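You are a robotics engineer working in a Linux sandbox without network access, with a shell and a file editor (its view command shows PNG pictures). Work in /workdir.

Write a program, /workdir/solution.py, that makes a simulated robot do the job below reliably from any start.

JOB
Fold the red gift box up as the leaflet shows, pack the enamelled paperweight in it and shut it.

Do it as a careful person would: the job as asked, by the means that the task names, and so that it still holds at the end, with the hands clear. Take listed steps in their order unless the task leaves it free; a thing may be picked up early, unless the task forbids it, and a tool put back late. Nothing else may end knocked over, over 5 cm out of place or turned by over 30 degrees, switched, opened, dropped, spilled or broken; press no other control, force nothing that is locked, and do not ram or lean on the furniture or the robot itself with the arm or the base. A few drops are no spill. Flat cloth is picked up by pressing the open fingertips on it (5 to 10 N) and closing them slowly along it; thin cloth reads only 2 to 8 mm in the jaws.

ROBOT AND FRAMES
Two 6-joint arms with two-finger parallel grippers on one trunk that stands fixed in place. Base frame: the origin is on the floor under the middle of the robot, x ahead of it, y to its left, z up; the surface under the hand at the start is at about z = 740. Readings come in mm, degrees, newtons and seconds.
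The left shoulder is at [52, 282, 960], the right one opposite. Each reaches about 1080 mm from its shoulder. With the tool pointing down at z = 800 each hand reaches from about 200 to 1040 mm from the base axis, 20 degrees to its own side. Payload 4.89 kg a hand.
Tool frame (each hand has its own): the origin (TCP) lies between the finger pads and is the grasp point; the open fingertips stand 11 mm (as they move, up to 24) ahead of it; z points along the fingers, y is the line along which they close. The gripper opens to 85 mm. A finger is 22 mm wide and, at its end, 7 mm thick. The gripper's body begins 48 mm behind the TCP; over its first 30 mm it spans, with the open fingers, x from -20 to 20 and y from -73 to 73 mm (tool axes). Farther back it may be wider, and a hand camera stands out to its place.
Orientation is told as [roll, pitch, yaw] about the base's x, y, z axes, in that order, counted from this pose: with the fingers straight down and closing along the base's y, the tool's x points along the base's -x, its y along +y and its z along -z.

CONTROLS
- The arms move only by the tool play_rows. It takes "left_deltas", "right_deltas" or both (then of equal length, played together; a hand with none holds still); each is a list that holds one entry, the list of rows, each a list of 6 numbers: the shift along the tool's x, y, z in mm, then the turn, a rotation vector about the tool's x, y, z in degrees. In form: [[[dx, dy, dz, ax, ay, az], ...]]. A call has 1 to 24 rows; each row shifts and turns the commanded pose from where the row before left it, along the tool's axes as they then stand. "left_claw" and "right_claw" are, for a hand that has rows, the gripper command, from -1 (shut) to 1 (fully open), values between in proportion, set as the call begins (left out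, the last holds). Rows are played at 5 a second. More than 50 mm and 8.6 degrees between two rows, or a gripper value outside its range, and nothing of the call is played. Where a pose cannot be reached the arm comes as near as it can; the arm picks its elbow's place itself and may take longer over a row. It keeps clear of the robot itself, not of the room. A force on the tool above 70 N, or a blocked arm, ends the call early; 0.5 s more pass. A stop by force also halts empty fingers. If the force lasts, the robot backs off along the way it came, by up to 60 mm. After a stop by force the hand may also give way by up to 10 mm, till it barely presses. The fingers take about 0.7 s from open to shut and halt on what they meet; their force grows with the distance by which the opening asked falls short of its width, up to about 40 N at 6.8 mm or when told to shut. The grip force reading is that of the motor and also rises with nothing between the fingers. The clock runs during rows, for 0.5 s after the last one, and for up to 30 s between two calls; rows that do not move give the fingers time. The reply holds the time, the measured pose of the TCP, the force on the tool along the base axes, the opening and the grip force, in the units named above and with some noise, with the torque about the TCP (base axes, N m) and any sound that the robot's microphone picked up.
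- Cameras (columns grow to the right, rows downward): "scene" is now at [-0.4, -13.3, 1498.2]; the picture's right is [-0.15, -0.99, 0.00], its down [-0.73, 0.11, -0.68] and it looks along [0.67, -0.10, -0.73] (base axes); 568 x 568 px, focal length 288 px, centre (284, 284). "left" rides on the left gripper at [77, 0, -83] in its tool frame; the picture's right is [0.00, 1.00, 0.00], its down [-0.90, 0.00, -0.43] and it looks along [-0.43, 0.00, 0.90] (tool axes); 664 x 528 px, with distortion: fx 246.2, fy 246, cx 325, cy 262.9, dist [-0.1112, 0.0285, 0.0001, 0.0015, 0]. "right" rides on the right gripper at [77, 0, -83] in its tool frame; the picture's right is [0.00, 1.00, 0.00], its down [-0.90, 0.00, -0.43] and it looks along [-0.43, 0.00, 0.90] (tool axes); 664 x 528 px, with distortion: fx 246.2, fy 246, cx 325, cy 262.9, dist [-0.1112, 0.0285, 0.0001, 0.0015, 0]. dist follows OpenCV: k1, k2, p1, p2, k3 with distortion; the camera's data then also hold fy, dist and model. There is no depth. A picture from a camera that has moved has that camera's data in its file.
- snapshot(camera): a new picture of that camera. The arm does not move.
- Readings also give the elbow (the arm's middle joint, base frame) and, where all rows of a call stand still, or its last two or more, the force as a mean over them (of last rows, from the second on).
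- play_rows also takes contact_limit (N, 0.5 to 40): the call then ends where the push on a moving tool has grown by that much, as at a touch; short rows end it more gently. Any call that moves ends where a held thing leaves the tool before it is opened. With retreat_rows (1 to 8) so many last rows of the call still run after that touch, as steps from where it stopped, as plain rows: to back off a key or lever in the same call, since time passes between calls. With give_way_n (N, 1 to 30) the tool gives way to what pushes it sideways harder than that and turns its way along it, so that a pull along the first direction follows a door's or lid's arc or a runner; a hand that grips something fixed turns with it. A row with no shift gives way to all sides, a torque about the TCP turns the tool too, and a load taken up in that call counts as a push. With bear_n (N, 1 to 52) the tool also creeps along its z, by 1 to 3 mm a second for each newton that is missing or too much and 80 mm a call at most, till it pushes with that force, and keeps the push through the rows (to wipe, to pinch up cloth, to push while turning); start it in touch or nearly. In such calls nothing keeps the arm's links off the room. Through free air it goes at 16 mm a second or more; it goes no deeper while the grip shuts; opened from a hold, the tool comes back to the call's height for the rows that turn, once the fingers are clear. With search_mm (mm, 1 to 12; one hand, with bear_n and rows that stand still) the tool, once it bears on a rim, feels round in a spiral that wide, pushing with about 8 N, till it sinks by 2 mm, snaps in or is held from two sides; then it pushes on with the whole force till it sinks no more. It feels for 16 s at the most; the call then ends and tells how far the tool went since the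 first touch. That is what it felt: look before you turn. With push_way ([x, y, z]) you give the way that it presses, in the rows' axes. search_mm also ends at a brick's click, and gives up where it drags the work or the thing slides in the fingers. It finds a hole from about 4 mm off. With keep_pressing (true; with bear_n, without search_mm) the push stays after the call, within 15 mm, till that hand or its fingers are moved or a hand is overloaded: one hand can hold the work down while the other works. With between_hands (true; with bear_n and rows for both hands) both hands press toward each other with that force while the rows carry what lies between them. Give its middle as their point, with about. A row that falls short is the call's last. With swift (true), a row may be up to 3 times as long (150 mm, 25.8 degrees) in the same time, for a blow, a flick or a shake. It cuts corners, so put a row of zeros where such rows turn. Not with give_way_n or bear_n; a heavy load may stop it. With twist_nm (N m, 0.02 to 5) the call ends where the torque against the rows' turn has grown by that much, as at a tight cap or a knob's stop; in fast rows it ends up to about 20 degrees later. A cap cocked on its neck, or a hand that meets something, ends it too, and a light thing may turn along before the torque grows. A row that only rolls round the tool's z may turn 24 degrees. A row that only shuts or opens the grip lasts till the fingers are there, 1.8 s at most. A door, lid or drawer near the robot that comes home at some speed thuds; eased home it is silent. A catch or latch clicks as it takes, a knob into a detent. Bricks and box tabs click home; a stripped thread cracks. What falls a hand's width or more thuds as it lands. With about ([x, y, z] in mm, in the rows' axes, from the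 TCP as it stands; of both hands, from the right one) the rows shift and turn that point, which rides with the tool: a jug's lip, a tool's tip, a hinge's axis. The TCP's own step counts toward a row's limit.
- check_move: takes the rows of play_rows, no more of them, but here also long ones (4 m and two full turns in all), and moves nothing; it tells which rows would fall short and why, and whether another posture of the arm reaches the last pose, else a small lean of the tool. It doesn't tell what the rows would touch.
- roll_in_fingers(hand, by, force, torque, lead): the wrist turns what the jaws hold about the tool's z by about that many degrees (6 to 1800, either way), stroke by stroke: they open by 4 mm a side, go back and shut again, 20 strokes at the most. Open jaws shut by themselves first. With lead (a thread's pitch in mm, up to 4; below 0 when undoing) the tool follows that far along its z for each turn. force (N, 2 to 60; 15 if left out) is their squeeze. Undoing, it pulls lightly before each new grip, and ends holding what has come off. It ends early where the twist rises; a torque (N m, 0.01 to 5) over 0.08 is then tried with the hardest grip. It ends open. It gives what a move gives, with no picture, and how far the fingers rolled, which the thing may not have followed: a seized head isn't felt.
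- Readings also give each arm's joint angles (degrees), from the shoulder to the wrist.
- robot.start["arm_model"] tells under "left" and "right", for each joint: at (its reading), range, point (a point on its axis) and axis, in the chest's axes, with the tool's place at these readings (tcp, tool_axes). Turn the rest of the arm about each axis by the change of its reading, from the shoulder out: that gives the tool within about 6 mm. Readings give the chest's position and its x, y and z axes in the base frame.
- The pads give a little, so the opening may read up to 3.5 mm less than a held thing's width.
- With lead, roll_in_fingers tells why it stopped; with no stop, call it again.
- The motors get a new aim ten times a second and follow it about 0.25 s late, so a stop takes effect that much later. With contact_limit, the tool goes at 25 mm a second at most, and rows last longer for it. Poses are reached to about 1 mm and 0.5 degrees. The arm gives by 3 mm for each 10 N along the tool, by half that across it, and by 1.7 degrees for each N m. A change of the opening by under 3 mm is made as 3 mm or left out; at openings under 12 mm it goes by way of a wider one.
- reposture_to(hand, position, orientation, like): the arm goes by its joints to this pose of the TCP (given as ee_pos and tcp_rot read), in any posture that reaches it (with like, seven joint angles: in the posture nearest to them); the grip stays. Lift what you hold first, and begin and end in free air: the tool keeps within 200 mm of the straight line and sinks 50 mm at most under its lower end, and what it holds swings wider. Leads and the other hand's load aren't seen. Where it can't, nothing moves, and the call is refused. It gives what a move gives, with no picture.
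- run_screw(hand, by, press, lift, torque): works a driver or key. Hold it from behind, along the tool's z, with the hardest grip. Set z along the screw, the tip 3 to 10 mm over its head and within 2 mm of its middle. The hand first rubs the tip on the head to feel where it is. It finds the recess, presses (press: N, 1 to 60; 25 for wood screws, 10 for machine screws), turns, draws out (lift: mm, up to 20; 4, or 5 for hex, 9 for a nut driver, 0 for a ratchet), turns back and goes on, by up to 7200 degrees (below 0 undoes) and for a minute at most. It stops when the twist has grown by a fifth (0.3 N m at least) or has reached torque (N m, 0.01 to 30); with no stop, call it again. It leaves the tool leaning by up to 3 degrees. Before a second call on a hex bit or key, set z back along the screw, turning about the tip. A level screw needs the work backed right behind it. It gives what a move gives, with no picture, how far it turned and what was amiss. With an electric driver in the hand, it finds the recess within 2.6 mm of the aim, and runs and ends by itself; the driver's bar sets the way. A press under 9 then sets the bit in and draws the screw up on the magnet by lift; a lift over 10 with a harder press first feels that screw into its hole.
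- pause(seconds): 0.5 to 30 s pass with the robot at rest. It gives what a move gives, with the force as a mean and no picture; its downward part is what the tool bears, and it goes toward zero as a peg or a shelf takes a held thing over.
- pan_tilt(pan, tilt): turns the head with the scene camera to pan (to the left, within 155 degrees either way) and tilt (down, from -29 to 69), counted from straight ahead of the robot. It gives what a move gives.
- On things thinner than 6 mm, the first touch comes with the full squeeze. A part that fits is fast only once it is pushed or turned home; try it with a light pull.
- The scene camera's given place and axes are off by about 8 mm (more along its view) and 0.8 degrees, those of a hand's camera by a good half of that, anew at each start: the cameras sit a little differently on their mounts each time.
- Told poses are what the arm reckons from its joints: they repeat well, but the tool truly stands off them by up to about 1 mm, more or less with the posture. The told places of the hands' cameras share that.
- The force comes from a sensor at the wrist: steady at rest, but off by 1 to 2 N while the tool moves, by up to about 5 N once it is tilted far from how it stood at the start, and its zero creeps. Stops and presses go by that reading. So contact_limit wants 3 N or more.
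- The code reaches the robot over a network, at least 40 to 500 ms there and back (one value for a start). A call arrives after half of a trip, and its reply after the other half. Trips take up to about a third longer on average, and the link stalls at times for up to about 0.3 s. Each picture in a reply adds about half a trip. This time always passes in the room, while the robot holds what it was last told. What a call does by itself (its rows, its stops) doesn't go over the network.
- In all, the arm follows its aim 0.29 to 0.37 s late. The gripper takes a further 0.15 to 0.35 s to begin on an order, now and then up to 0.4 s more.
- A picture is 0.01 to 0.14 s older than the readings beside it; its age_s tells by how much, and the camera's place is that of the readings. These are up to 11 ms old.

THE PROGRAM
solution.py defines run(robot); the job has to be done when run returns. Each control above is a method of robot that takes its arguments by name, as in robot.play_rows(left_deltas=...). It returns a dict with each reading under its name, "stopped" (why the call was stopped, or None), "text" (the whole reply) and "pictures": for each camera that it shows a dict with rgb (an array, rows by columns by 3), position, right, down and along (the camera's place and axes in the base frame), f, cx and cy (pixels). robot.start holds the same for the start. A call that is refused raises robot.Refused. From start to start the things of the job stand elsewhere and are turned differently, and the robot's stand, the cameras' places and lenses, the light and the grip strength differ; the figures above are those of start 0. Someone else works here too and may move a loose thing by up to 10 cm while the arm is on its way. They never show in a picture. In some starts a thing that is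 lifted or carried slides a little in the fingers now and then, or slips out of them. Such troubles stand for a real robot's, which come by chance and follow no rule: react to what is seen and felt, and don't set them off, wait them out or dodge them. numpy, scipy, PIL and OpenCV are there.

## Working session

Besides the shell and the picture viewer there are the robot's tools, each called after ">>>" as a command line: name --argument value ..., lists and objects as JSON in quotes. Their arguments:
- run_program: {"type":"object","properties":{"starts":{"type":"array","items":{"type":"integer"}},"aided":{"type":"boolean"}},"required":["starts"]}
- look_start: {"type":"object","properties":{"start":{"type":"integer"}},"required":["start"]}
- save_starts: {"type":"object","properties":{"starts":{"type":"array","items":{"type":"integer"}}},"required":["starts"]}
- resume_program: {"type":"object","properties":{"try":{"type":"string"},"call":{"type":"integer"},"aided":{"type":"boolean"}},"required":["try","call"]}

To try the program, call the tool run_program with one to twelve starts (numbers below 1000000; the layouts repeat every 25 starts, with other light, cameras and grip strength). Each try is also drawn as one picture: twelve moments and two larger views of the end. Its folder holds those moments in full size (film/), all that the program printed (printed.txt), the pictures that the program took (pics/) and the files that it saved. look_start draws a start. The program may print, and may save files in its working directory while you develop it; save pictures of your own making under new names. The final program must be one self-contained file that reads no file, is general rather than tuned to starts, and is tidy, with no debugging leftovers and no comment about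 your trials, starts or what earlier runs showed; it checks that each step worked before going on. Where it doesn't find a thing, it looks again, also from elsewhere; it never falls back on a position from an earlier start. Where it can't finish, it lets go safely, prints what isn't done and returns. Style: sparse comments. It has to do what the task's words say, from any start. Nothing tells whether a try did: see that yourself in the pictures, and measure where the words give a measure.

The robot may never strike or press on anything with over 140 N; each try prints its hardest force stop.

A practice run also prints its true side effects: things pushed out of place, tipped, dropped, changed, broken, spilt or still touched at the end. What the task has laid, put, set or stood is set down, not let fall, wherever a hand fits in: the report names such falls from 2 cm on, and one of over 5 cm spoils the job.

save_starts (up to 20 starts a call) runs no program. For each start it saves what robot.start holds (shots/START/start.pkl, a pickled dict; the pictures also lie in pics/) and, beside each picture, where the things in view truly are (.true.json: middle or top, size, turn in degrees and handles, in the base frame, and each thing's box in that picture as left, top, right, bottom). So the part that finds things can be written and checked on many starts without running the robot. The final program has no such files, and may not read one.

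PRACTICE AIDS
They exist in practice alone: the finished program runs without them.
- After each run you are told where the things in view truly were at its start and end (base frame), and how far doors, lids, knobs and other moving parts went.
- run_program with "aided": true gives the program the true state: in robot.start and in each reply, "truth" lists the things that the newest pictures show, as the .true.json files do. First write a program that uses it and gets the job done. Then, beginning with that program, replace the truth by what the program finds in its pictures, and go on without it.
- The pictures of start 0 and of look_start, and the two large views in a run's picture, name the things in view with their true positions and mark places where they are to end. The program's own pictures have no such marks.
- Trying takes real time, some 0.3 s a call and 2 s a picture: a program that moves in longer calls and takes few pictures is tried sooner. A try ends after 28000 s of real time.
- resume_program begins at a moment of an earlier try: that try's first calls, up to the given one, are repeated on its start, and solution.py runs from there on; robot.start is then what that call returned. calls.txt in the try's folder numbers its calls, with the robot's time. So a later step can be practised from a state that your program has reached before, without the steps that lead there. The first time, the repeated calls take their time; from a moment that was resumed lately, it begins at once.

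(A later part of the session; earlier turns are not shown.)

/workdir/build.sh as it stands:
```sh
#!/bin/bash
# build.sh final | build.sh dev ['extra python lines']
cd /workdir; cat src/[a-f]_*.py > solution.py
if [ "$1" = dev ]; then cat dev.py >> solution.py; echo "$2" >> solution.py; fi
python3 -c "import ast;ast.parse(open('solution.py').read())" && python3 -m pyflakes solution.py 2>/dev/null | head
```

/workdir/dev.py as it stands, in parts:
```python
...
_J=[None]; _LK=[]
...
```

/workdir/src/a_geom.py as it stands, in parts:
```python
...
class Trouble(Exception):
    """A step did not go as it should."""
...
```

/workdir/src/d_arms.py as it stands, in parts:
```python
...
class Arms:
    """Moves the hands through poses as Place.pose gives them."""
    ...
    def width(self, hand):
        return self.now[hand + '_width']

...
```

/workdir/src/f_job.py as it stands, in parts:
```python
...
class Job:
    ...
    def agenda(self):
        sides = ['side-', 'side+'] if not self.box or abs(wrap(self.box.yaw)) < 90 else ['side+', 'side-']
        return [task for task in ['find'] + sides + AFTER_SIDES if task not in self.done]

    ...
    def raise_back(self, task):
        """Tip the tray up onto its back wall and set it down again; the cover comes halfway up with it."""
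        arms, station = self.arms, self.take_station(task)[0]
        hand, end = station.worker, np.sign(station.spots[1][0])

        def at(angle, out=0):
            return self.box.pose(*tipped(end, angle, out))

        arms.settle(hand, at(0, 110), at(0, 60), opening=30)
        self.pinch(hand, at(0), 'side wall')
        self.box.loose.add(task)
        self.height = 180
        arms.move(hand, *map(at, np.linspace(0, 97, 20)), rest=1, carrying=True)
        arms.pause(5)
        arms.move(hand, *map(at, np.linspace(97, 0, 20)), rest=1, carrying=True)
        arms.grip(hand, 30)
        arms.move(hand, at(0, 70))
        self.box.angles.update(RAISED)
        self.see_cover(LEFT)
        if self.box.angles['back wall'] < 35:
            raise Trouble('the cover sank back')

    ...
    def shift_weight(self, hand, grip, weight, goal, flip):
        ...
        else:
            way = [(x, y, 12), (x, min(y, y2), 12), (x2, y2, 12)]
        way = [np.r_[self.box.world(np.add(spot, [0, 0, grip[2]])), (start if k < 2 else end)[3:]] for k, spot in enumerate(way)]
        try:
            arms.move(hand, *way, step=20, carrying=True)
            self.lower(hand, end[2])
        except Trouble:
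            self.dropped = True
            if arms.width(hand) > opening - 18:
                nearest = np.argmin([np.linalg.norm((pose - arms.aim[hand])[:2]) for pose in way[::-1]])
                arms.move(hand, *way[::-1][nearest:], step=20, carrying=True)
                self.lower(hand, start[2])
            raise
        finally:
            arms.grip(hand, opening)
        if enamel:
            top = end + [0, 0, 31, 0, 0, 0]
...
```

>>> run_program --starts '[25,26,27,28,29,30,31,32,33,34,35,36]' --aided true

```text
start 25: the program ran to its end; ended at 977 s after 503 calls; force stops 0; side effects: none; picture: runs/074_start25/film.png
truly, at the start (base frame, mm): red gift box middle [761.0, 145.0, 741.0], turned -38.0 degrees; enamelled paperweight middle [756.0, -298.0, 751.0], turned 126.0 degrees; red gift box inside top [762.0, 146.0, 743.0], turned -38.0 degrees; red gift box left back ear middle [719.0, 275.0, 741.0], turned to 0.0 degrees (shut 90.0, open 0.0); red gift box left side middle [671.0, 214.0, 741.0], turned to 0.0 degrees (shut 90.0, open 0.0); red gift box left lid wing middle [773.0, 329.0, 741.0], turned to 0.0 degrees (shut 90.0, open 0.0); red gift box left front ear middle [622.0, 151.0, 741.0], turned to -0.0 degrees (shut 90.0, open 0.0); red gift box back wall middle [808.0, 207.0, 741.0], turned to -0.0 degrees (shut 90.0, open 0.0); red gift box lid middle [853.0, 265.0, 741.0], turned to -0.0 degrees (shut 90.0, open 0.0); red gift box front wall middle [713.0, 83.0, 741.0], turned to -0.0 degrees (shut 90.0, open 0.0); red gift box lid flap middle [895.0, 319.0, 741.0], turned to 0.0 degrees (shut 90.0, open 0.0); red gift box inner wall middle [683.0, 44.0, 741.0], turned to -0.0 degrees (shut 90.0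, open 0.0); red gift box wall top middle [698.0, 63.0, 741.0], turned to -0.0 degrees (shut 90.0, open 0.0); red gift box right front ear middle [801.0, 12.0, 741.0], turned to -0.0 degrees (shut 90.0, open 0.0)
truly, at the end (base frame, mm): red gift box middle [678.0, 70.0, 741.0], turned -3.0 degrees; enamelled paperweight middle [679.0, 71.0, 754.0], turned 177.0 degrees; red gift box inside top [678.0, 71.0, 743.0], turned -3.0 degrees; red gift box left back ear middle [614.0, 127.0, 763.0], turned to 89.4 degrees (shut 90.0, open 0.0); red gift box left lid wing middle [593.0, 79.0, 770.0], turned to 93.9 degrees (shut 90.0, open 0.0); red gift box left side middle [587.0, 75.0, 763.0], turned to 90.3 degrees (shut 90.0, open 0.0)
truly, parts that move: red gift box left back ear turns from 90 (shut) to 0 (open) degrees: 0 at the start, -30.5 to 157.9 on the way, 89.4 at the end; red gift box left side turns from 90 (shut) to 0 (open) degrees: 0 at the start, 0 to 147.1 on the way, 90.3 at the end; red gift box left lid wing turns from 90 (shut) to 0 (open) degrees: 0 at the start, -0.6 to 161.7 on the way, 93.9 at the end; red gift box left front ear turns from 90 (shut) to 0 (open) degrees: -0 at the start, -30.6 to 156.8 on the way, 89.6 at the end; red gift box back wall turns from 90 (shut) to 0 (open) degrees: -0 at the start, -0.4 to 91.4 on the way, 87 at the end; red gift box lid turns from 90 (shut) to 0 (open) degrees: -0 at the start, -2 to 92 on the way, 92 at the end; red gift box front wall turns from 90 (shut) to 0 (open) degrees: -0 at the start, -0 to 90.6 on the way, 89.4 at the end; red gift box lid flap turns from 90 (shut) to 0 (open) degrees: 0 at the start, -9.6 to 102.6 on the way, 87.3 at the end
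back wall: the cover sank back | pack: stopped in row 11 (right hand): the held thing left the tool; th
fw=89 wt=82 iw=97 bw=87 l=92 fl=87 s+=89 fe+=90 be+=89 w+=92 s-=90 fe-=90 be-=89 w-=94

start 26: the program ran to its end; ended at 928 s after 440 calls; force stops 0; side effects: none; picture: runs/074_start26/film.png
truly, at the start (base frame, mm): red gift box middle [696.0, 65.0, 741.0], turned 149.0 degrees; enamelled paperweight middle [751.0, -250.0, 751.0], turned -161.0 degrees; red gift box inside top [695.0, 63.0, 743.0], turned 149.0 degrees; red gift box lid flap middle [582.0, -123.0, 741.0], turned to 0.0 degrees (shut 90.0, open 0.0); red gift box right front ear middle [641.0, 192.0, 741.0], turned to -0.0 degrees (shut 90.0, open 0.0); red gift box lid middle [618.0, -64.0, 741.0], turned to -0.0 degrees (shut 90.0, open 0.0); red gift box right side middle [599.0, 124.0, 741.0], turned to 0.0 degrees (shut 90.0, open 0.0); red gift box right lid wing middle [529.0, -14.0, 741.0], turned to 0.0 degrees (shut 90.0, open 0.0); red gift box left lid wing middle [704.0, -120.0, 741.0], turned to 0.0 degrees (shut 90.0, open 0.0); red gift box right back ear middle [559.0, 57.0, 741.0], turned to 0.0 degrees (shut 90.0, open 0.0); red gift box back wall middle [655.0, -2.0, 741.0], turned to -0.0 degrees (shut 90.0, open 0.0); red gift box front wall middle [737.0, 132.0, 741.0], turned to -0.0 degrees (shut 90.0, open 0.0); red gift box wall top middle [749.0, 153.0, 741.0], turned to -0.0 degrees (shut 90.0, open 0.0); red gift box inner wall middle [762.0, 174.0, 741.0], turned to -0.0 degrees (shut 90.0, open 0.0); red gift box left back ear middle [752.0, -60.0, 741.0], turned to 0.0 degrees (shut 90.0, open 0.0)
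truly, at the end (base frame, mm): red gift box middle [684.0, 49.0, 741.0], turned 2.0 degrees; enamelled paperweight middle [682.0, 49.0, 754.0], turned -178.0 degrees; red gift box inside top [683.0, 50.0, 743.0], turned 2.0 degrees; red gift box left back ear middle [615.0, 100.0, 763.0], turned to 89.3 degrees (shut 90.0, open 0.0)
truly, parts that move: red gift box lid flap turns from 90 (shut) to 0 (open) degrees: 0 at the start, -11.2 to 102.2 on the way, 87 at the end; red gift box right front ear turns from 90 (shut) to 0 (open) degrees: -0 at the start, -36.5 to 157.7 on the way, 89.5 at the end; red gift box lid turns from 90 (shut) to 0 (open) degrees: -0 at the start, -2.8 to 92.3 on the way, 92.3 at the end; red gift box right side turns from 90 (shut) to 0 (open) degrees: 0 at the start, 0 to 148.4 on the way, 89.9 at the end; red gift box right lid wing turns from 90 (shut) to 0 (open) degrees: 0 at the start, 0 to 149.1 on the way, 87.5 at the end; red gift box left lid wing turns from 90 (shut) to 0 (open) degrees: 0 at the start, -0.1 to 158.9 on the way, 91.3 at the end; red gift box right back ear turns from 90 (shut) to 0 (open) degrees: 0 at the start, -36.4 to 155.6 on the way, 89.3 at the end; red gift box back wall turns from 90 (shut) to 0 (open) degrees: -0 at the start, -0.2 to 91.5 on the way, 87 at the end

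fw=89 wt=82 iw=97 bw=87 l=92 fl=87 s+=90 fe+=90 be+=89 w+=88 s-=90 fe-=90 be-=89 w-=91

start 27: the program ran to its end; ended at 806 s after 447 calls; force stops 0; side effects: none; picture: runs/074_start27/film.png
truly, at the start (base frame, mm): red gift box middle [793.0, 82.0, 741.0], turned -27.0 degrees; enamelled paperweight middle [833.0, -206.0, 751.0], turned 18.0 degrees; red gift box inside top [794.0, 83.0, 743.0], turned -27.0 degrees; red gift box left lid wing middle [770.0, 265.0, 741.0], turned to 0.0 degrees (shut 90.0, open 0.0); red gift box left back ear middle [727.0, 202.0, 741.0], turned to 0.0 degrees (shut 90.0, open 0.0); red gift box left side middle [692.0, 132.0, 741.0], turned to 0.0 degrees (shut 90.0, open 0.0); red gift box lid middle [861.0, 217.0, 741.0], turned to -0.0 degrees (shut 90.0, open 0.0); red gift box back wall middle [828.0, 152.0, 741.0], turned to -0.0 degrees (shut 90.0, open 0.0); red gift box lid flap middle [891.0, 278.0, 741.0], turned to 0.0 degrees (shut 90.0, open 0.0); red gift box left front ear middle [656.0, 60.0, 741.0], turned to -0.0 degrees (shut 90.0, open 0.0); red gift box right lid wing middle [953.0, 173.0, 741.0], turned to 0.0 degrees (shut 90.0, open 0.0); red gift box front wall middle [758.0, 12.0, 741.0], turned to -0.0 degrees (shut 90.0, open 0.0); red gift box right back ear middle [929.0, 100.0, 741.0], turned to 0.0 degrees (shut 90.0, open 0.0); red gift box wall top middle [747.0, -11.0, 741.0], turned to -0.0 degrees (shut 90.0, open 0.0); red gift box inner wall middle [736.0, -33.0, 741.0], turned to -0.0 degrees (shut 90.0, open 0.0); red gift box right side middle [894.0, 31.0, 741.0], turned to 0.0 degrees (shut 90.0, open 0.0)
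truly, at the end (base frame, mm): red gift box middle [699.0, 80.0, 741.0], turned -13.0 degrees; enamelled paperweight middle [699.0, 79.0, 754.0], turned -12.0 degrees; red gift box inside top [699.0, 82.0, 743.0], turned -13.0 degrees; red gift box left back ear middle [645.0, 147.0, 763.0], turned to 89.3 degrees (shut 90.0, open 0.0); red gift box left lid wing middle [615.0, 104.0, 770.0], turned to 90.2 degrees (shut 90.0, open 0.0); red gift box left side middle [610.0, 100.0, 763.0], turned to 89.5 degrees (shut 90.0, open 0.0)
truly, parts that move: red gift box left lid wing turns from 90 (shut) to 0 (open) degrees: 0 at the start, -0.1 to 159 on the way, 90.2 at the end; red gift box left back ear turns from 90 (shut) to 0 (open) degrees: 0 at the start, -27.9 to 158.1 on the way, 89.3 at the end; red gift box left side turns from 90 (shut) to 0 (open) degrees: 0 at the start, 0 to 146.3 on the way, 89.5 at the end; red gift box lid turns from 90 (shut) to 0 (open) degrees: -0 at the start, -0.3 to 92.1 on the way, 92.1 at the end; red gift box back wall turns from 90 (shut) to 0 (open) degrees: -0 at the start, -0.1 to 91.4 on the way, 87 at the end; red gift box lid flap turns from 90 (shut) to 0 (open) degrees: 0 at the start, -6.8 to 102.2 on the way, 87.2 at the end; red gift box left front ear turns from 90 (shut) to 0 (open) degrees: -0 at the start, -27.9 to 157.7 on the way, 89.5 at the end; red gift box right lid wing turns from 90 (shut) to 0 (open) degrees: 0 at the start, -0.2 to 164.9 on the way, 94.8 at the end

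fw=89 wt=82 iw=97 bw=87 l=92 fl=87 s+=89 fe+=90 be+=89 w+=95 s-=90 fe-=90 be-=89 w-=90

start 28: the program ran to its end; ended at 805 s after 452 calls; force stops 0; side effects: none; picture: runs/074_start28/film.png
truly, at the start (base frame, mm): red gift box middle [755.0, -95.0, 741.0], turned 10.0 degrees; enamelled paperweight middle [799.0, -370.0, 751.0], turned -147.0 degrees; red gift box inside top [754.0, -93.0, 743.0], turned 10.0 degrees; red gift box lid flap middle [717.0, 122.0, 741.0], turned to 0.0 degrees (shut 90.0, open 0.0); red gift box left lid wing middle [628.0, 39.0, 741.0], turned to 0.0 degrees (shut 90.0, open 0.0); red gift box lid middle [729.0, 54.0, 741.0], turned to -0.0 degrees (shut 90.0, open 0.0); red gift box left back ear middle [630.0, -37.0, 741.0], turned to 0.0 degrees (shut 90.0, open 0.0); red gift box left front ear middle [657.0, -193.0, 741.0], turned to -0.0 degrees (shut 90.0, open 0.0); red gift box back wall middle [741.0, -18.0, 741.0], turned to -0.0 degrees (shut 90.0, open 0.0); red gift box right lid wing middle [830.0, 74.0, 741.0], turned to 0.0 degrees (shut 90.0, open 0.0); red gift box left side middle [643.0, -114.0, 741.0], turned to 0.0 degrees (shut 90.0, open 0.0); red gift box right back ear middle [853.0, 1.0, 741.0], turned to 0.0 degrees (shut 90.0, open 0.0); red gift box inner wall middle [776.0, -220.0, 741.0], turned to -0.0 degrees (shut 90.0, open 0.0); red gift box wall top middle [772.0, -196.0, 741.0], turned to -0.0 degrees (shut 90.0, open 0.0); red gift box front wall middle [768.0, -172.0, 741.0], turned to -0.0 degrees (shut 90.0, open 0.0); red gift box right side middle [866.0, -75.0, 741.0], turned to 0.0 degrees (shut 90.0, open 0.0)
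truly, at the end (base frame, mm): red gift box middle [683.0, -36.0, 741.0], turned -2.0 degrees; enamelled paperweight middle [684.0, -35.0, 754.0], turned 178.0 degrees; red gift box inside top [683.0, -34.0, 743.0], turned -2.0 degrees; red gift box left front ear middle [617.0, -87.0, 763.0], turned to 89.5 degrees (shut 90.0, open 0.0)
truly, parts that move: red gift box lid flap turns from 90 (shut) to 0 (open) degrees: 0 at the start, -3.9 to 114.2 on the way, 87 at the end; red gift box left lid wing turns from 90 (shut) to 0 (open) degrees: 0 at the start, -0.4 to 162.7 on the way, 94.4 at the end; red gift box lid turns from 90 (shut) to 0 (open) degrees: -0 at the start, -2.2 to 92.4 on the way, 92.4 at the end; red gift box left back ear turns from 90 (shut) to 0 (open) degrees: 0 at the start, -27.9 to 155.9 on the way, 89.3 at the end; red gift box left front ear turns from 90 (shut) to 0 (open) degrees: -0 at the start, -27.9 to 158.8 on the way, 89.5 at the end; red gift box back wall turns from 90 (shut) to 0 (open) degrees: -0 at the start, -0.2 to 90.6 on the way, 87 at the end; red gift box right lid wing turns from 90 (shut) to 0 (open) degrees: 0 at the start, -0.3 to 162.8 on the way, 94 at the end; red gift box left side turns from 90 (shut) to 0 (open) degrees: 0 at the start, 0 to 146.5 on the way, 89.8 at the end

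fw=89 wt=84 iw=94 bw=87 l=92 fl=87 s+=89 fe+=90 be+=89 w+=94 s-=90 fe-=90 be-=89 w-=94

start 29: the program ran to its end; ended at 749 s after 442 calls; force stops 0; side effects: none; picture: runs/074_start29/film.png
truly, at the start (base frame, mm): red gift box middle [720.0, 63.0, 741.0], turned -113.0 degrees; enamelled paperweight middle [793.0, -244.0, 751.0], turned -22.0 degrees; red gift box inside top [722.0, 63.0, 743.0], turned -113.0 degrees; red gift box left front ear middle [690.0, 199.0, 741.0], turned to -0.0 degrees (shut 90.0, open 0.0); red gift box inner wall middle [603.0, 113.0, 741.0], turned to 0.0 degrees (shut 90.0, open 0.0); red gift box wall top middle [625.0, 103.0, 741.0], turned to -0.0 degrees (shut 90.0, open 0.0); red gift box front wall middle [648.0, 94.0, 741.0], turned to -0.0 degrees (shut 90.0, open 0.0); red gift box left side middle [764.0, 168.0, 741.0], turned to 0.0 degrees (shut 90.0, open 0.0); red gift box right side middle [676.0, -41.0, 741.0], turned to 0.0 degrees (shut 90.0, open 0.0); red gift box right back ear middle [748.0, -71.0, 741.0], turned to 0.0 degrees (shut 90.0, open 0.0); red gift box right front ear middle [602.0, -10.0, 741.0], turned to -0.0 degrees (shut 90.0, open 0.0); red gift box right lid wing middle [822.0, -91.0, 741.0], turned to 0.0 degrees (shut 90.0, open 0.0); red gift box left back ear middle [835.0, 137.0, 741.0], turned to 0.0 degrees (shut 90.0, open 0.0); red gift box back wall middle [792.0, 33.0, 741.0], turned to -0.0 degrees (shut 90.0, open 0.0); red gift box left lid wing middle [902.0, 98.0, 741.0], turned to 0.0 degrees (shut 90.0, open 0.0); red gift box lid middle [860.0, 5.0, 741.0], turned to -0.0 degrees (shut 90.0, open 0.0)
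truly, at the end (base frame, mm): red gift box middle [694.0, 37.0, 741.0], turned -2.0 degrees; enamelled paperweight middle [694.0, 37.0, 754.0], turned -1.0 degrees; red gift box inside top [695.0, 38.0, 743.0], turned -2.0 degrees; red gift box left back ear middle [630.0, 93.0, 763.0], turned to 89.3 degrees (shut 90.0, open 0.0)
truly, parts that move: red gift box left front ear turns from 90 (shut) to 0 (open) degrees: -0 at the start, -27.9 to 158.4 on the way, 89.5 at the end; red gift box inner wall turns from 90 (shut) to 0 (open) degrees: 0 at the start, -0.9 to 108.7 on the way, 97 at the end; red gift box wall top turns from 90 (shut) to 0 (open) degrees: -0 at the start, -0.6 to 98.5 on the way, 82 at the end; red gift box front wall turns from 90 (shut) to 0 (open) degrees: -0 at the start, -0.3 to 90.7 on the way, 89.4 at the end; red gift box left side turns from 90 (shut) to 0 (open) degrees: 0 at the start, 0 to 146.4 on the way, 89.7 at the end; red gift box right side turns from 90 (shut) to 0 (open) degrees: 0 at the start, 0 to 147.2 on the way, 89 at the end; red gift box right back ear turns from 90 (shut) to 0 (open) degrees: 0 at the start, -30.9 to 157 on the way, 89.4 at the end; red gift box right front ear turns from 90 (shut) to 0 (open) degrees: -0 at the start, -31 to 155.4 on the way, 89.5 at the end

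fw=89 wt=82 iw=97 bw=87 l=92 fl=87 s+=89 fe+=90 be+=89 w+=92 s-=90 fe-=90 be-=89 w-=92

start 30: the program ran to its end; ended at 861 s after 450 calls; force stops 0; side effects: none; picture: runs/074_start30/film.png
truly, at the start (base frame, mm): red gift box middle [743.0, 22.0, 741.0], turned -176.0 degrees; enamelled paperweight middle [786.0, -326.0, 751.0], turned 62.0 degrees; red gift box inside top [743.0, 21.0, 743.0], turned -176.0 degrees; red gift box right front ear middle [625.0, 95.0, 741.0], turned to -0.0 degrees (shut 90.0, open 0.0); red gift box right side middle [630.0, 15.0, 741.0], turned to 0.0 degrees (shut 90.0, open 0.0); red gift box right lid wing middle [651.0, -138.0, 741.0], turned to 0.0 degrees (shut 90.0, open 0.0); red gift box inner wall middle [735.0, 150.0, 741.0], turned to -0.0 degrees (shut 90.0, open 0.0); red gift box wall top middle [736.0, 125.0, 741.0], turned to -0.0 degrees (shut 90.0, open 0.0); red gift box front wall middle [738.0, 100.0, 741.0], turned to -0.0 degrees (shut 90.0, open 0.0); red gift box right back ear middle [636.0, -63.0, 741.0], turned to 0.0 degrees (shut 90.0, open 0.0); red gift box lid flap middle [758.0, -197.0, 741.0], turned to 0.0 degrees (shut 90.0, open 0.0); red gift box lid middle [753.0, -129.0, 741.0], turned to -0.0 degrees (shut 90.0, open 0.0); red gift box back wall middle [748.0, -56.0, 741.0], turned to -0.0 degrees (shut 90.0, open 0.0); red gift box left front ear middle [851.0, 110.0, 741.0], turned to -0.0 degrees (shut 90.0, open 0.0); red gift box left side middle [856.0, 30.0, 741.0], turned to 0.0 degrees (shut 90.0, open 0.0)
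truly, at the end (base frame, mm): red gift box middle [703.0, 17.0, 741.0], turned 2.0 degrees; enamelled paperweight middle [703.0, 15.0, 754.0], turned 2.0 degrees; red gift box inside top [703.0, 19.0, 743.0], turned 2.0 degrees
truly, parts that move: red gift box right front ear turns from 90 (shut) to 0 (open) degrees: -0 at the start, -27.9 to 159.1 on the way, 89.5 at the end; red gift box right side turns from 90 (shut) to 0 (open) degrees: 0 at the start, 0 to 146.5 on the way, 89.2 at the end; red gift box right lid wing turns from 90 (shut) to 0 (open) degrees: 0 at the start, -0.3 to 147.5 on the way, 87.3 at the end; red gift box inner wall turns from 90 (shut) to 0 (open) degrees: -0 at the start, -0.8 to 108.4 on the way, 95.4 at the end; red gift box wall top turns from 90 (shut) to 0 (open) degrees: -0 at the start, -0.5 to 98.6 on the way, 83.5 at the end; red gift box front wall turns from 90 (shut) to 0 (open) degrees: -0 at the start, -0.1 to 90.8 on the way, 89.3 at the end; red gift box right back ear turns from 90 (shut) to 0 (open) degrees: 0 at the start, -27.9 to 158.3 on the way, 89.3 at the end; red gift box lid flap turns from 90 (shut) to 0 (open) degrees: 0 at the start, -6.1 to 101.5 on the way, 87.4 at the end

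fw=89 wt=84 iw=95 bw=87 l=92 fl=87 s+=89 fe+=90 be+=89 w+=87 s-=90 fe-=90 be-=89 w-=92

start 31: the program ran to its end; ended at 833 s after 467 calls; force stops 0; side effects: none; picture: runs/074_start31/film.png
truly, at the start (base frame, mm): red gift box middle [777.0, 45.0, 741.0], turned 8.0 degrees; enamelled paperweight middle [778.0, -185.0, 751.0], turned 49.0 degrees; red gift box inside top [776.0, 47.0, 743.0], turned 8.0 degrees; red gift box left lid wing middle [653.0, 182.0, 741.0], turned to 0.0 degrees (shut 90.0, open 0.0); red gift box left back ear middle [654.0, 105.0, 741.0], turned to 0.0 degrees (shut 90.0, open 0.0); red gift box left front ear middle [676.0, -51.0, 741.0], turned to -0.0 degrees (shut 90.0, open 0.0); red gift box lid flap middle [745.0, 262.0, 741.0], turned to 0.0 degrees (shut 90.0, open 0.0); red gift box lid middle [755.0, 195.0, 741.0], turned to -0.0 degrees (shut 90.0, open 0.0); red gift box left side middle [665.0, 29.0, 741.0], turned to 0.0 degrees (shut 90.0, open 0.0); red gift box back wall middle [765.0, 122.0, 741.0], turned to -0.0 degrees (shut 90.0, open 0.0); red gift box inner wall middle [795.0, -81.0, 741.0], turned to -0.0 degrees (shut 90.0, open 0.0); red gift box wall top middle [791.0, -57.0, 741.0], turned to -0.0 degrees (shut 90.0, open 0.0); red gift box front wall middle [788.0, -33.0, 741.0], turned to -0.0 degrees (shut 90.0, open 0.0)
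truly, at the end (base frame, mm): red gift box middle [681.0, 46.0, 741.0], turned -1.0 degrees; enamelled paperweight middle [681.0, 46.0, 754.0], turned 0.0 degrees; red gift box inside top [681.0, 48.0, 743.0], turned -1.0 degrees; red gift box left back ear middle [615.0, 100.0, 763.0], turned to 89.3 degrees (shut 90.0, open 0.0)
truly, parts that move: red gift box left lid wing turns from 90 (shut) to 0 (open) degrees: 0 at the start, 0 to 163.3 on the way, 94.6 at the end; red gift box left back ear turns from 90 (shut) to 0 (open) degrees: 0 at the start, -27.9 to 155.6 on the way, 89.3 at the end; red gift box left front ear turns from 90 (shut) to 0 (open) degrees: -0 at the start, -27.9 to 158 on the way, 89.5 at the end; red gift box lid flap turns from 90 (shut) to 0 (open) degrees: 0 at the start, -5.9 to 115.8 on the way, 87 at the end; red gift box lid turns from 90 (shut) to 0 (open) degrees: -0 at the start, -0.1 to 92.4 on the way, 92.4 at the end; red gift box left side turns from 90 (shut) to 0 (open) degrees: 0 at the start, 0 to 146.3 on the way, 89.9 at the end; red gift box back wall turns from 90 (shut) to 0 (open) degrees: -0 at the start, -0.1 to 90.8 on the way, 87 at the end; red gift box inner wall turns from 90 (shut) to 0 (open) degrees: -0 at the start, -1 to 108.8 on the way, 96.8 at the end

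fw=89 wt=82 iw=97 bw=87 l=92 fl=87 s+=89 fe+=90 be+=89 w+=95 s-=90 fe-=90 be-=89 w-=95

start 32: the program ran to its end; ended at 820 s after 450 calls; force stops 0; side effects: none; picture: runs/074_start32/film.png
truly, at the start (base frame, mm): red gift box middle [831.0, 141.0, 741.0], turned 7.0 degrees; enamelled paperweight middle [805.0, -237.0, 751.0], turned 108.0 degrees; red gift box inside top [830.0, 142.0, 743.0], turned 7.0 degrees; red gift box left lid wing middle [710.0, 281.0, 741.0], turned to 0.0 degrees (shut 90.0, open 0.0); red gift box left back ear middle [709.0, 204.0, 741.0], turned to 0.0 degrees (shut 90.0, open 0.0); red gift box lid middle [812.0, 291.0, 741.0], turned to -0.0 degrees (shut 90.0, open 0.0); red gift box lid flap middle [804.0, 359.0, 741.0], turned to 0.0 degrees (shut 90.0, open 0.0); red gift box back wall middle [821.0, 218.0, 741.0], turned to -0.0 degrees (shut 90.0, open 0.0); red gift box left side middle [718.0, 127.0, 741.0], turned to 0.0 degrees (shut 90.0, open 0.0); red gift box left front ear middle [728.0, 47.0, 741.0], turned to -0.0 degrees (shut 90.0, open 0.0); red gift box right lid wing middle [914.0, 306.0, 741.0], turned to 0.0 degrees (shut 90.0, open 0.0); red gift box right back ear middle [933.0, 232.0, 741.0], turned to 0.0 degrees (shut 90.0, open 0.0)
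truly, at the end (base frame, mm): red gift box middle [700.0, 79.0, 741.0], turned -8.0 degrees; enamelled paperweight middle [704.0, 79.0, 754.0], turned 172.0 degrees; red gift box left back ear middle [642.0, 141.0, 763.0], turned to 89.3 degrees (shut 90.0, open 0.0); red gift box left lid wing middle [616.0, 96.0, 770.0], turned to 93.9 degrees (shut 90.0, open 0.0); red gift box left side middle [610.0, 92.0, 763.0], turned to 89.9 degrees (shut 90.0, open 0.0)
truly, parts that move: red gift box left lid wing turns from 90 (shut) to 0 (open) degrees: 0 at the start, -0.4 to 161.5 on the way, 93.9 at the end; red gift box left back ear turns from 90 (shut) to 0 (open) degrees: 0 at the start, -27.9 to 156.4 on the way, 89.3 at the end; red gift box lid turns from 90 (shut) to 0 (open) degrees: -0 at the start, -4.7 to 92.2 on the way, 92.2 at the end; red gift box lid flap turns from 90 (shut) to 0 (open) degrees: 0 at the start, -8.1 to 101.9 on the way, 87.1 at the end; red gift box back wall turns from 90 (shut) to 0 (open) degrees: -0 at the start, -0.1 to 91.4 on the way, 87 at the end; red gift box left side turns from 90 (shut) to 0 (open) degrees: 0 at the start, 0 to 146.5 on the way, 89.9 at the end; red gift box left front ear turns from 90 (shut) to 0 (open) degrees: -0 at the start, -27.9 to 157.5 on the way, 89.5 at the end; red gift box right lid wing turns from 90 (shut) to 0 (open) degrees: 0 at the start, 0 to 154.6 on the way, 89.5 at the end

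fw=89 wt=82 iw=96 bw=87 l=92 fl=87 s+=89 fe+=90 be+=89 w+=90 s-=90 fe-=90 be-=89 w-=94

start 33: the program ran to its end; ended at 891 s after 464 calls; force stops 0; side effects: none; picture: runs/074_start33/film.png
truly, at the start (base frame, mm): red gift box middle [830.0, 138.0, 741.0], turned -15.0 degrees; enamelled paperweight middle [792.0, -258.0, 751.0], turned 105.0 degrees; red gift box inside top [831.0, 140.0, 743.0], turned -15.0 degrees; red gift box left side middle [721.0, 168.0, 741.0], turned to 0.0 degrees (shut 90.0, open 0.0); red gift box left back ear middle [741.0, 242.0, 741.0], turned to 0.0 degrees (shut 90.0, open 0.0); red gift box left front ear middle [700.0, 90.0, 741.0], turned to -0.0 degrees (shut 90.0, open 0.0); red gift box left lid wing middle [771.0, 313.0, 741.0], turned to 0.0 degrees (shut 90.0, open 0.0); red gift box inner wall middle [797.0, 15.0, 741.0], turned to -0.0 degrees (shut 90.0, open 0.0); red gift box back wall middle [850.0, 214.0, 741.0], turned to -0.0 degrees (shut 90.0, open 0.0); red gift box front wall middle [810.0, 63.0, 741.0], turned to -0.0 degrees (shut 90.0, open 0.0); red gift box wall top middle [804.0, 39.0, 741.0], turned to -0.0 degrees (shut 90.0, open 0.0)
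truly, at the end (base frame, mm): red gift box middle [698.0, 58.0, 741.0], turned -7.0 degrees; enamelled paperweight middle [699.0, 58.0, 754.0], turned 174.0 degrees; red gift box inside top [699.0, 60.0, 743.0], turned -7.0 degrees; red gift box left back ear middle [638.0, 119.0, 763.0], turned to 89.3 degrees (shut 90.0, open 0.0)
truly, parts that move: red gift box left side turns from 90 (shut) to 0 (open) degrees: 0 at the start, 0 to 145.8 on the way, 89.8 at the end; red gift box left back ear turns from 90 (shut) to 0 (open) degrees: 0 at the start, -27.5 to 156.1 on the way, 89.3 at the end; red gift box left front ear turns from 90 (shut) to 0 (open) degrees: -0 at the start, -27.5 to 158.9 on the way, 89.5 at the end; red gift box left lid wing turns from 90 (shut) to 0 (open) degrees: 0 at the start, -0.2 to 158.7 on the way, 91.3 at the end; red gift box inner wall turns from 90 (shut) to 0 (open) degrees: -0 at the start, -1 to 109.1 on the way, 96.9 at the end; red gift box back wall turns from 90 (shut) to 0 (open) degrees: -0 at the start, -0.1 to 91.2 on the way, 87 at the end; red gift box front wall turns from 90 (shut) to 0 (open) degrees: -0 at the start, -0.1 to 90.8 on the way, 89.4 at the end; red gift box wall top turns from 90 (shut) to 0 (open) degrees: -0 at the start, -0.5 to 98.6 on the way, 82.1 at the end

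fw=89 wt=82 iw=97 bw=87 l=92 fl=87 s+=89 fe+=90 be+=89 w+=93 s-=90 fe-=90 be-=89 w-=91

start 34: the program ran to its end; ended at 824 s after 463 calls; force stops 0; side effects: none; picture: runs/074_start34/film.png
truly, at the start (base frame, mm): red gift box middle [791.0, 108.0, 741.0], turned 44.0 degrees; enamelled paperweight middle [971.0, -43.0, 751.0], turned -44.0 degrees; red gift box inside top [790.0, 109.0, 743.0], turned 44.0 degrees; red gift box lid flap middle [640.0, 267.0, 741.0], turned to 0.0 degrees (shut 90.0, open 0.0); red gift box lid middle [687.0, 217.0, 741.0], turned to -0.0 degrees (shut 90.0, open 0.0); red gift box left lid wing middle [611.0, 148.0, 741.0], turned to 0.0 degrees (shut 90.0, open 0.0); red gift box back wall middle [737.0, 164.0, 741.0], turned to -0.0 degrees (shut 90.0, open 0.0); red gift box right lid wing middle [759.0, 290.0, 741.0], turned to 0.0 degrees (shut 90.0, open 0.0); red gift box left back ear middle [656.0, 86.0, 741.0], turned to 0.0 degrees (shut 90.0, open 0.0); red gift box right back ear middle [819.0, 242.0, 741.0], turned to 0.0 degrees (shut 90.0, open 0.0); red gift box left side middle [709.0, 30.0, 741.0], turned to 0.0 degrees (shut 90.0, open 0.0); red gift box right side middle [873.0, 186.0, 741.0], turned to 0.0 degrees (shut 90.0, open 0.0); red gift box left front ear middle [765.0, -28.0, 741.0], turned to -0.0 degrees (shut 90.0, open 0.0); red gift box front wall middle [845.0, 51.0, 741.0], turned to -0.0 degrees (shut 90.0, open 0.0); red gift box wall top middle [862.0, 33.0, 741.0], turned to -0.0 degrees (shut 90.0, open 0.0); red gift box right front ear middle [928.0, 127.0, 741.0], turned to -0.0 degrees (shut 90.0, open 0.0)
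truly, at the end (base frame, mm): red gift box middle [585.0, 252.0, 741.0], turned -6.0 degrees; enamelled paperweight middle [584.0, 252.0, 754.0], turned 175.0 degrees; red gift box inside top [585.0, 254.0, 743.0], turned -6.0 degrees; red gift box left lid wing middle [500.0, 265.0, 770.0], turned to 91.9 degrees (shut 90.0, open 0.0); red gift box left back ear middle [523.0, 312.0, 763.0], turned to 89.3 degrees (shut 90.0, open 0.0); red gift box left side middle [494.0, 261.0, 763.0], turned to 89.0 degrees (shut 90.0, open 0.0); red gift box lid middle [586.0, 259.0, 786.0], turned to 91.5 degrees (shut 90.0, open 0.0); red gift box back wall middle [591.0, 309.0, 763.0], turned to 86.9 degrees (shut 90.0, open 0.0); red gift box left front ear middle [515.0, 205.0, 763.0], turned to 89.5 degrees (shut 90.0, open 0.0); red gift box wall top middle [580.0, 199.0, 785.0], turned to 82.2 degrees (shut 90.0, open 0.0); red gift box lid flap middle [581.0, 207.0, 770.0], turned to 87.7 degrees (shut 90.0, open 0.0); red gift box inner wall middle [580.0, 202.0, 764.0], turned to 96.8 degrees (shut 90.0, open 0.0); red gift box front wall middle [579.0, 195.0, 763.0], turned to 89.4 degrees (shut 90.0, open 0.0); red gift box right back ear middle [657.0, 298.0, 763.0], turned to 89.3 degrees (shut 90.0, open 0.0); red gift box right lid wing middle [671.0, 248.0, 770.0], turned to 95.9 degrees (shut 90.0, open 0.0); red gift box right side middle [676.0, 243.0, 763.0], turned to 89.8 degrees (shut 90.0, open 0.0)
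truly, parts that move: red gift box lid flap turns from 90 (shut) to 0 (open) degrees: 0 at the start, -9.3 to 102.3 on the way, 87.7 at the end; red gift box lid turns from 90 (shut) to 0 (open) degrees: -0 at the start, -1.7 to 91.5 on the way, 91.5 at the end; red gift box left lid wing turns from 90 (shut) to 0 (open) degrees: 0 at the start, 0 to 161.1 on the way, 91.9 at the end; red gift box back wall turns from 90 (shut) to 0 (open) degrees: -0 at the start, -0.6 to 91 on the way, 86.9 at the end; red gift box right lid wing turns from 90 (shut) to 0 (open) degrees: 0 at the start, 0 to 166.5 on the way, 95.9 at the end; red gift box left back ear turns from 90 (shut) to 0 (open) degrees: 0 at the start, -27.9 to 157.4 on the way, 89.3 at the end; red gift box right back ear turns from 90 (shut) to 0 (open) degrees: 0 at the start, -27.9 to 157.4 on the way, 89.3 at the end; red gift box left side turns from 90 (shut) to 0 (open) degrees: 0 at the start, 0 to 146.3 on the way, 89 at the end

fw=89 wt=82 iw=97 bw=87 l=92 fl=88 s+=90 fe+=90 be+=89 w+=96 s-=89 fe-=90 be-=89 w-=92

start 35: the program ran to its end; ended at 1003 s after 501 calls; force stops 0; side effects: none; picture: runs/074_start35/film.png
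truly, at the start (base frame, mm): red gift box middle [796.0, 23.0, 741.0], turned -21.0 degrees; enamelled paperweight middle [780.0, -273.0, 751.0], turned 131.0 degrees; red gift box inside top [797.0, 25.0, 743.0], turned -21.0 degrees; red gift box inner wall middle [750.0, -96.0, 741.0], turned to -0.0 degrees (shut 90.0, open 0.0); red gift box wall top middle [759.0, -73.0, 741.0], turned to -0.0 degrees (shut 90.0, open 0.0); red gift box left front ear middle [662.0, -11.0, 741.0], turned to -0.0 degrees (shut 90.0, open 0.0); red gift box left back ear middle [719.0, 137.0, 741.0], turned to 0.0 degrees (shut 90.0, open 0.0); red gift box left side middle [691.0, 64.0, 741.0], turned to 0.0 degrees (shut 90.0, open 0.0); red gift box front wall middle [768.0, -50.0, 741.0], turned to -0.0 degrees (shut 90.0, open 0.0); red gift box left lid wing middle [757.0, 204.0, 741.0], turned to 0.0 degrees (shut 90.0, open 0.0); red gift box right front ear middle [872.0, -93.0, 741.0], turned to -0.0 degrees (shut 90.0, open 0.0)
truly, at the end (base frame, mm): red gift box middle [682.0, 112.0, 741.0], turned 0.0 degrees; enamelled paperweight middle [682.0, 112.0, 754.0], turned -179.0 degrees; red gift box inside top [682.0, 114.0, 743.0], turned 0.0 degrees; red gift box left back ear middle [615.0, 166.0, 763.0], turned to 89.3 degrees (shut 90.0, open 0.0); red gift box left lid wing middle [595.0, 117.0, 770.0], turned to 91.5 degrees (shut 90.0, open 0.0); red gift box left side middle [591.0, 112.0, 763.0], turned to 90.1 degrees (shut 90.0, open 0.0); red gift box lid middle [682.0, 119.0, 785.0], turned to 91.9 degrees (shut 90.0, open 0.0)
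truly, parts that move: red gift box inner wall turns from 90 (shut) to 0 (open) degrees: -0 at the start, -0.7 to 108.7 on the way, 97.2 at the end; red gift box wall top turns from 90 (shut) to 0 (open) degrees: -0 at the start, -0.5 to 98.5 on the way, 81.7 at the end; red gift box left front ear turns from 90 (shut) to 0 (open) degrees: -0 at the start, -28.2 to 156.7 on the way, 89.5 at the end; red gift box left back ear turns from 90 (shut) to 0 (open) degrees: 0 at the start, -28.1 to 156.9 on the way, 89.3 at the end; red gift box left side turns from 90 (shut) to 0 (open) degrees: 0 at the start, 0 to 146.6 on the way, 90.1 at the end; red gift box front wall turns from 90 (shut) to 0 (open) degrees: -0 at the start, -0 to 90.7 on the way, 89.4 at the end; red gift box left lid wing turns from 90 (shut) to 0 (open) degrees: 0 at the start, -0.2 to 159.6 on the way, 91.5 at the end; red gift box right front ear turns from 90 (shut) to 0 (open) degrees: -0 at the start, -27.9 to 156.7 on the way, 89.5 at the end
pack: something is in the way of the paperweight
fw=89 wt=82 iw=97 bw=87 l=92 fl=87 s+=89 fe+=90 be+=89 w+=96 s-=90 fe-=90 be-=89 w-=92

start 36: the program ran to its end; ended at 803 s after 487 calls; force stops 0; side effects: none; picture: runs/074_start36/film.png
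truly, at the start (base frame, mm): red gift box middle [495.0, 101.0, 741.0], turned -11.0 degrees; enamelled paperweight middle [499.0, -238.0, 751.0], turned 11.0 degrees; red gift box inside top [496.0, 102.0, 743.0], turned -11.0 degrees; red gift box back wall middle [510.0, 178.0, 741.0], turned to -0.0 degrees (shut 90.0, open 0.0); red gift box lid middle [523.0, 249.0, 741.0], turned to -0.0 degrees (shut 90.0, open 0.0); red gift box right back ear middle [621.0, 156.0, 741.0], turned to 0.0 degrees (shut 90.0, open 0.0); red gift box right lid wing middle [624.0, 233.0, 741.0], turned to 0.0 degrees (shut 90.0, open 0.0); red gift box right side middle [607.0, 80.0, 741.0], turned to 0.0 degrees (shut 90.0, open 0.0); red gift box left back ear middle [399.0, 198.0, 741.0], turned to 0.0 degrees (shut 90.0, open 0.0); red gift box lid flap middle [536.0, 317.0, 741.0], turned to 0.0 degrees (shut 90.0, open 0.0); red gift box left lid wing middle [423.0, 271.0, 741.0], turned to 0.0 degrees (shut 90.0, open 0.0); red gift box left side middle [384.0, 122.0, 741.0], turned to 0.0 degrees (shut 90.0, open 0.0); red gift box front wall middle [481.0, 24.0, 741.0], turned to -0.0 degrees (shut 90.0, open 0.0); red gift box right front ear middle [592.0, 1.0, 741.0], turned to -0.0 degrees (shut 90.0, open 0.0); red gift box wall top middle [476.0, -1.0, 741.0], turned to -0.0 degrees (shut 90.0, open 0.0); red gift box inner wall middle [472.0, -25.0, 741.0], turned to -0.0 degrees (shut 90.0, open 0.0)
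truly, at the end (base frame, mm): red gift box middle [498.0, 97.0, 741.0], turned -10.0 degrees; enamelled paperweight middle [497.0, 95.0, 754.0], turned -9.0 degrees; red gift box inside top [498.0, 98.0, 743.0], turned -10.0 degrees; red gift box left back ear middle [441.0, 161.0, 763.0], turned to 89.3 degrees (shut 90.0, open 0.0); red gift box back wall middle [508.0, 153.0, 763.0], turned to 87.0 degrees (shut 90.0, open 0.0); red gift box left lid wing middle [414.0, 116.0, 770.0], turned to 95.6 degrees (shut 90.0, open 0.0); red gift box lid middle [499.0, 104.0, 785.0], turned to 92.1 degrees (shut 90.0, open 0.0); red gift box left side middle [408.0, 113.0, 763.0], turned to 90.1 degrees (shut 90.0, open 0.0); red gift box right back ear middle [573.0, 137.0, 763.0], turned to 89.3 degrees (shut 90.0, open 0.0); red gift box wall top middle [488.0, 44.0, 785.0], turned to 83.7 degrees (shut 90.0, open 0.0); red gift box left front ear middle [425.0, 56.0, 763.0], turned to 89.5 degrees (shut 90.0, open 0.0); red gift box right lid wing middle [583.0, 85.0, 770.0], turned to 95.2 degrees (shut 90.0, open 0.0); red gift box lid flap middle [489.0, 52.0, 769.0], turned to 87.2 degrees (shut 90.0, open 0.0); red gift box inner wall middle [489.0, 48.0, 764.0], turned to 95.3 degrees (shut 90.0, open 0.0); red gift box right side middle [588.0, 80.0, 763.0], turned to 90.0 degrees (shut 90.0, open 0.0); red gift box front wall middle [487.0, 41.0, 763.0], turned to 89.3 degrees (shut 90.0, open 0.0)
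truly, parts that move: red gift box back wall turns from 90 (shut) to 0 (open) degrees: -0 at the start, -0.1 to 90.6 on the way, 87 at the end; red gift box lid turns from 90 (shut) to 0 (open) degrees: -0 at the start, -2.3 to 92.1 on the way, 92.1 at the end; red gift box right back ear turns from 90 (shut) to 0 (open) degrees: 0 at the start, -27.9 to 155.5 on the way, 89.3 at the end; red gift box right lid wing turns from 90 (shut) to 0 (open) degrees: 0 at the start, 0 to 164.9 on the way, 95.2 at the end; red gift box right side turns from 90 (shut) to 0 (open) degrees: 0 at the start, 0 to 146.1 on the way, 90 at the end; red gift box left back ear turns from 90 (shut) to 0 (open) degrees: 0 at the start, -32.3 to 156.2 on the way, 89.3 at the end; red gift box lid flap turns from 90 (shut) to 0 (open) degrees: 0 at the start, -2.2 to 110.1 on the way, 87.2 at the end; red gift box left lid wing turns from 90 (shut) to 0 (open) degrees: 0 at the start, -0.1 to 165.4 on the way, 95.6 at the end
pack: stopped in row 8 (right hand): the held thing left the tool; the
fw=89 wt=84 iw=95 bw=87 l=92 fl=87 s+=90 fe+=90 be+=89 w+=95 s-=90 fe-=90 be-=89 w-=96
```

```bash
cd /workdir && cp -r src old/src_074; d=runs/074_start25; grep -B14 "the cover sank" $d/log.txt | cut -c1-150 | sed 's/| true.*bw/ bw/'; echo ----; grep -B6 "^pack: stopped" $d/log.txt | cut -c1-130| sed 's/| true.*//'; echo ----; grep -B16 -A2 "^pack: some" runs/074_start35/log.txt | cut -c1-130| sed 's/| true.*//'; echo ----;  grep -B6 "^pack: stopped" runs/074_start36/log.txt | cut -c1-130| sed 's/| true.*//'
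```

```text
      @251 l [ -2.1  26.2 130.5] F[-0.   0.9 -1.8] w0 
      @253 l [  0.2 -20.3 130.4] F[-0.9  0.2 -0.8] w0 
      @256 l [-91.6 -37.2  58.2] F[-1.1 -1.   4. ] w30 
      @257 l [-91.9   5.1  17.6] F[-0.3 -0.4  4.4] w30 
      @258 l [-91.8   5.   17.6] F[-0.2  0.5  3.9] w3 
      @260 l [-89.9  79.8  57.8] F[-2.2  4.4 13. ] w3 bw=71 s-=90
      @263 l [-89.3   6.3  31.5] F[-3.7 10.2 41.2] w3 bw=34
      @264 l [-88.4   6.   30.7] F[-1.1 -0.9  3.9] w30 
      @265 l [-91.7 -44.1  66.6] F[-0.6 -0.6  4.3] w30 
      @267 l [-91.2 -43.5 180.8] F[-1.1 -0.6  3. ] w30 
      @268 r [-241.5 -406.9  179.8] F[-0.2 -0.1 -0.3] w0 
      @270 l [-30.8 235.3 179.1] F[-1.8 -0.5 -0.1] w85 
* back wall [499.9-550] box[675.  69.]-1 est bw=33  bw=34 s+=89 fe+=90 be+=89 s-=90 fe-=90 be-=91
     l254:126/1.00 d1 err[-0.2 -0.4]-0.4 ; l271:71/0.99 d7 err[-1.3 -0.7]-0.6 bw+11 l-0
back wall: the cover sank back
----
      @400 r [  96.7 -363.8    4.4] F[-1.5  0.2  2.5] w42 
   STOP stopped in row 11 (right hand): the held thing left the tool; the commanded pose is now the measured one
      @402 r [  33.5 -215.5   22. ] F[-1.2 -0.8  1.3] w0 pw[ 715. -160.  751.]
      @403 r [  33.9 -215.3   20.9] F[-0.3 -0.2 -0.2] w57 
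* pack [759.0-807] box[678.  72.]-3 est  
     r378:128/0.99 d1 err[0.1 0.1]-0.1 bw+5 l-8
pack: stopped in row 11 (right hand): the held thing left the tool; the commanded pose is now the measured one
----
   weight right upright 0 [ 680. -110.] (array([1.8, 0.1]), -1)
      @386 r [  -2.7 -140.4   48.1] F[ 0.4 -0.7  0.4] w64 
      @387 r [  -2.7 -140.4   48.1] F[ 0.5 -0.4  0.9] w64 
      @388 r [  -2.7 -140.5    4.5] F[ 0.5 -0.3  1.5] w64 
      @389 r [  -2.7 -140.6    4.6] F[-0.2 -0.7  1.3] w42 
      @391 r [-0.1  0.2 44. ] F[ 0.4 -2.8  3.8] w39 pw[682.  32. 778.]
      @392 r [-0.1  0.4 44.2] F[-0.1 -0.3  1.9] w39 
      @393 r [-0.   0.4 44.1] F[ 0.5 -0.9  1.1] w39 
      @394 r [ 0.1  1.  44. ] F[-0.5 -1.2  2.3] w39 
      @396 r [  -1.9 -140.5   18.6] F[0.4 3.3 4.9] w39 pw[ 678. -109.  752.]
      @397 r [  -1.9 -141.    18.8] F[0.1 0.2 1.8] w39 
      @398 r [  -2.2 -141.1   18.8] F[-0.   0.3  0.7] w39 
      @399 r [  -1.9 -141.    18.7] F[ 0.  -0.3  2. ] w39 
      @400 r [  -1.9 -141.    18.7] F[0.2 0.2 1.2] w56 
* pack [723.7-820] box[683.  31.]-1 est  
     r345:111/0.93 d4 err[ 1.6 -1.1]0.4 bw+3 l-4 ; r377:123/0.97 d1 err[ 2.5 -0.7]0.7 bw+6 l-7
pack: something is in the way of the paperweight
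      @402 r [  -2.5 -141.3  180.2] F[0.4 0.  0.6] w56 
      @404 r [-249.2 -402.   290.8] F[0.3 0.1 1. ] w56 
----
      @377 r [  58.2 -334.9    3.8] F[ 0.3 -1.   0.6] w42 
   STOP stopped in row 8 (right hand): the held thing left the tool; the commanded pose is now the measured one
      @379 r [  31.5 -243.4   21.6] F[-1.9  1.9  4.7] w0 pw[ 491. -154.  751.]
      @380 r [  31.2 -243.5   21.7] F[-0.5 -0.1  0.7] w56 
* pack [614.7-654] box[498. 102.]-10 est  
     r355:123/0.97 d3 err[ 0.3 -0.8]1.0 bw+7 l-8
pack: stopped in row 8 (right hand): the held thing left the tool; the commanded pose is now the measured one
```

```bash
cd /workdir && cat > tmp/e11.py <<'EOF'
import sys; sys.path.insert(0,'tmp'); from ed import *
sub(F,"np.linspace(97, 0, 20)), rest=1, carrying=True)","np.linspace(97, 0, 20)), rest=1, carrying=True, contact_limit=15)")
sub(F,"if arms.width(hand) > opening - 18:","if arms.width(hand) > 15:")
EOF
python3 tmp/e11.py; cat > tmp/fault.py <<'EOF'
import random as _r, inspect as _i
_mv=Arms.move; _F={}
_BODY={'side':('fold_side',5),'front ear':('fold_ear',4),'back ear':('fold_ear',7),'front wall':('roll_front',22),'back wall':('raise_back',6),'wing':('fold_wing',13),'flap':('fold_flap',7),'shut':('shut',14)}
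def move2(self,hand,*p,**k):
    j=_J[0]; r=_mv(self,hand,*p,**k)
    if j and j.box and j.agenda():
        t=j.agenda()[0]; kind=t.rstrip('+-'); st=[f.function for f in _i.stack(0)]
        if kind in _BODY and kind in KINDS and _BODY[kind][0] in st and not {'take_station','lift_edge','see_cover'}&set(st):
            if t not in _F: _F[t]=_r.SystemRandom().randint(1,_BODY[kind][1]); _F[t+'n']=_F[t]
            _F[t]-=1
            if _F[t]==0:
                f=[f for f in _i.stack(1) if f.function==_BODY[kind][0]][0]
                raise Trouble(f'FAULT {_F[t+"n"]} '+f.code_context[0].strip()[:60])
    return r
Arms.move=move2
EOF
./build.sh dev "KINDS=['side','front ear','back ear','front wall','back wall','wing','flap','shut']; exec(open('/workdir/tmp/fault.py').read())"
```

```text
(no output)
```

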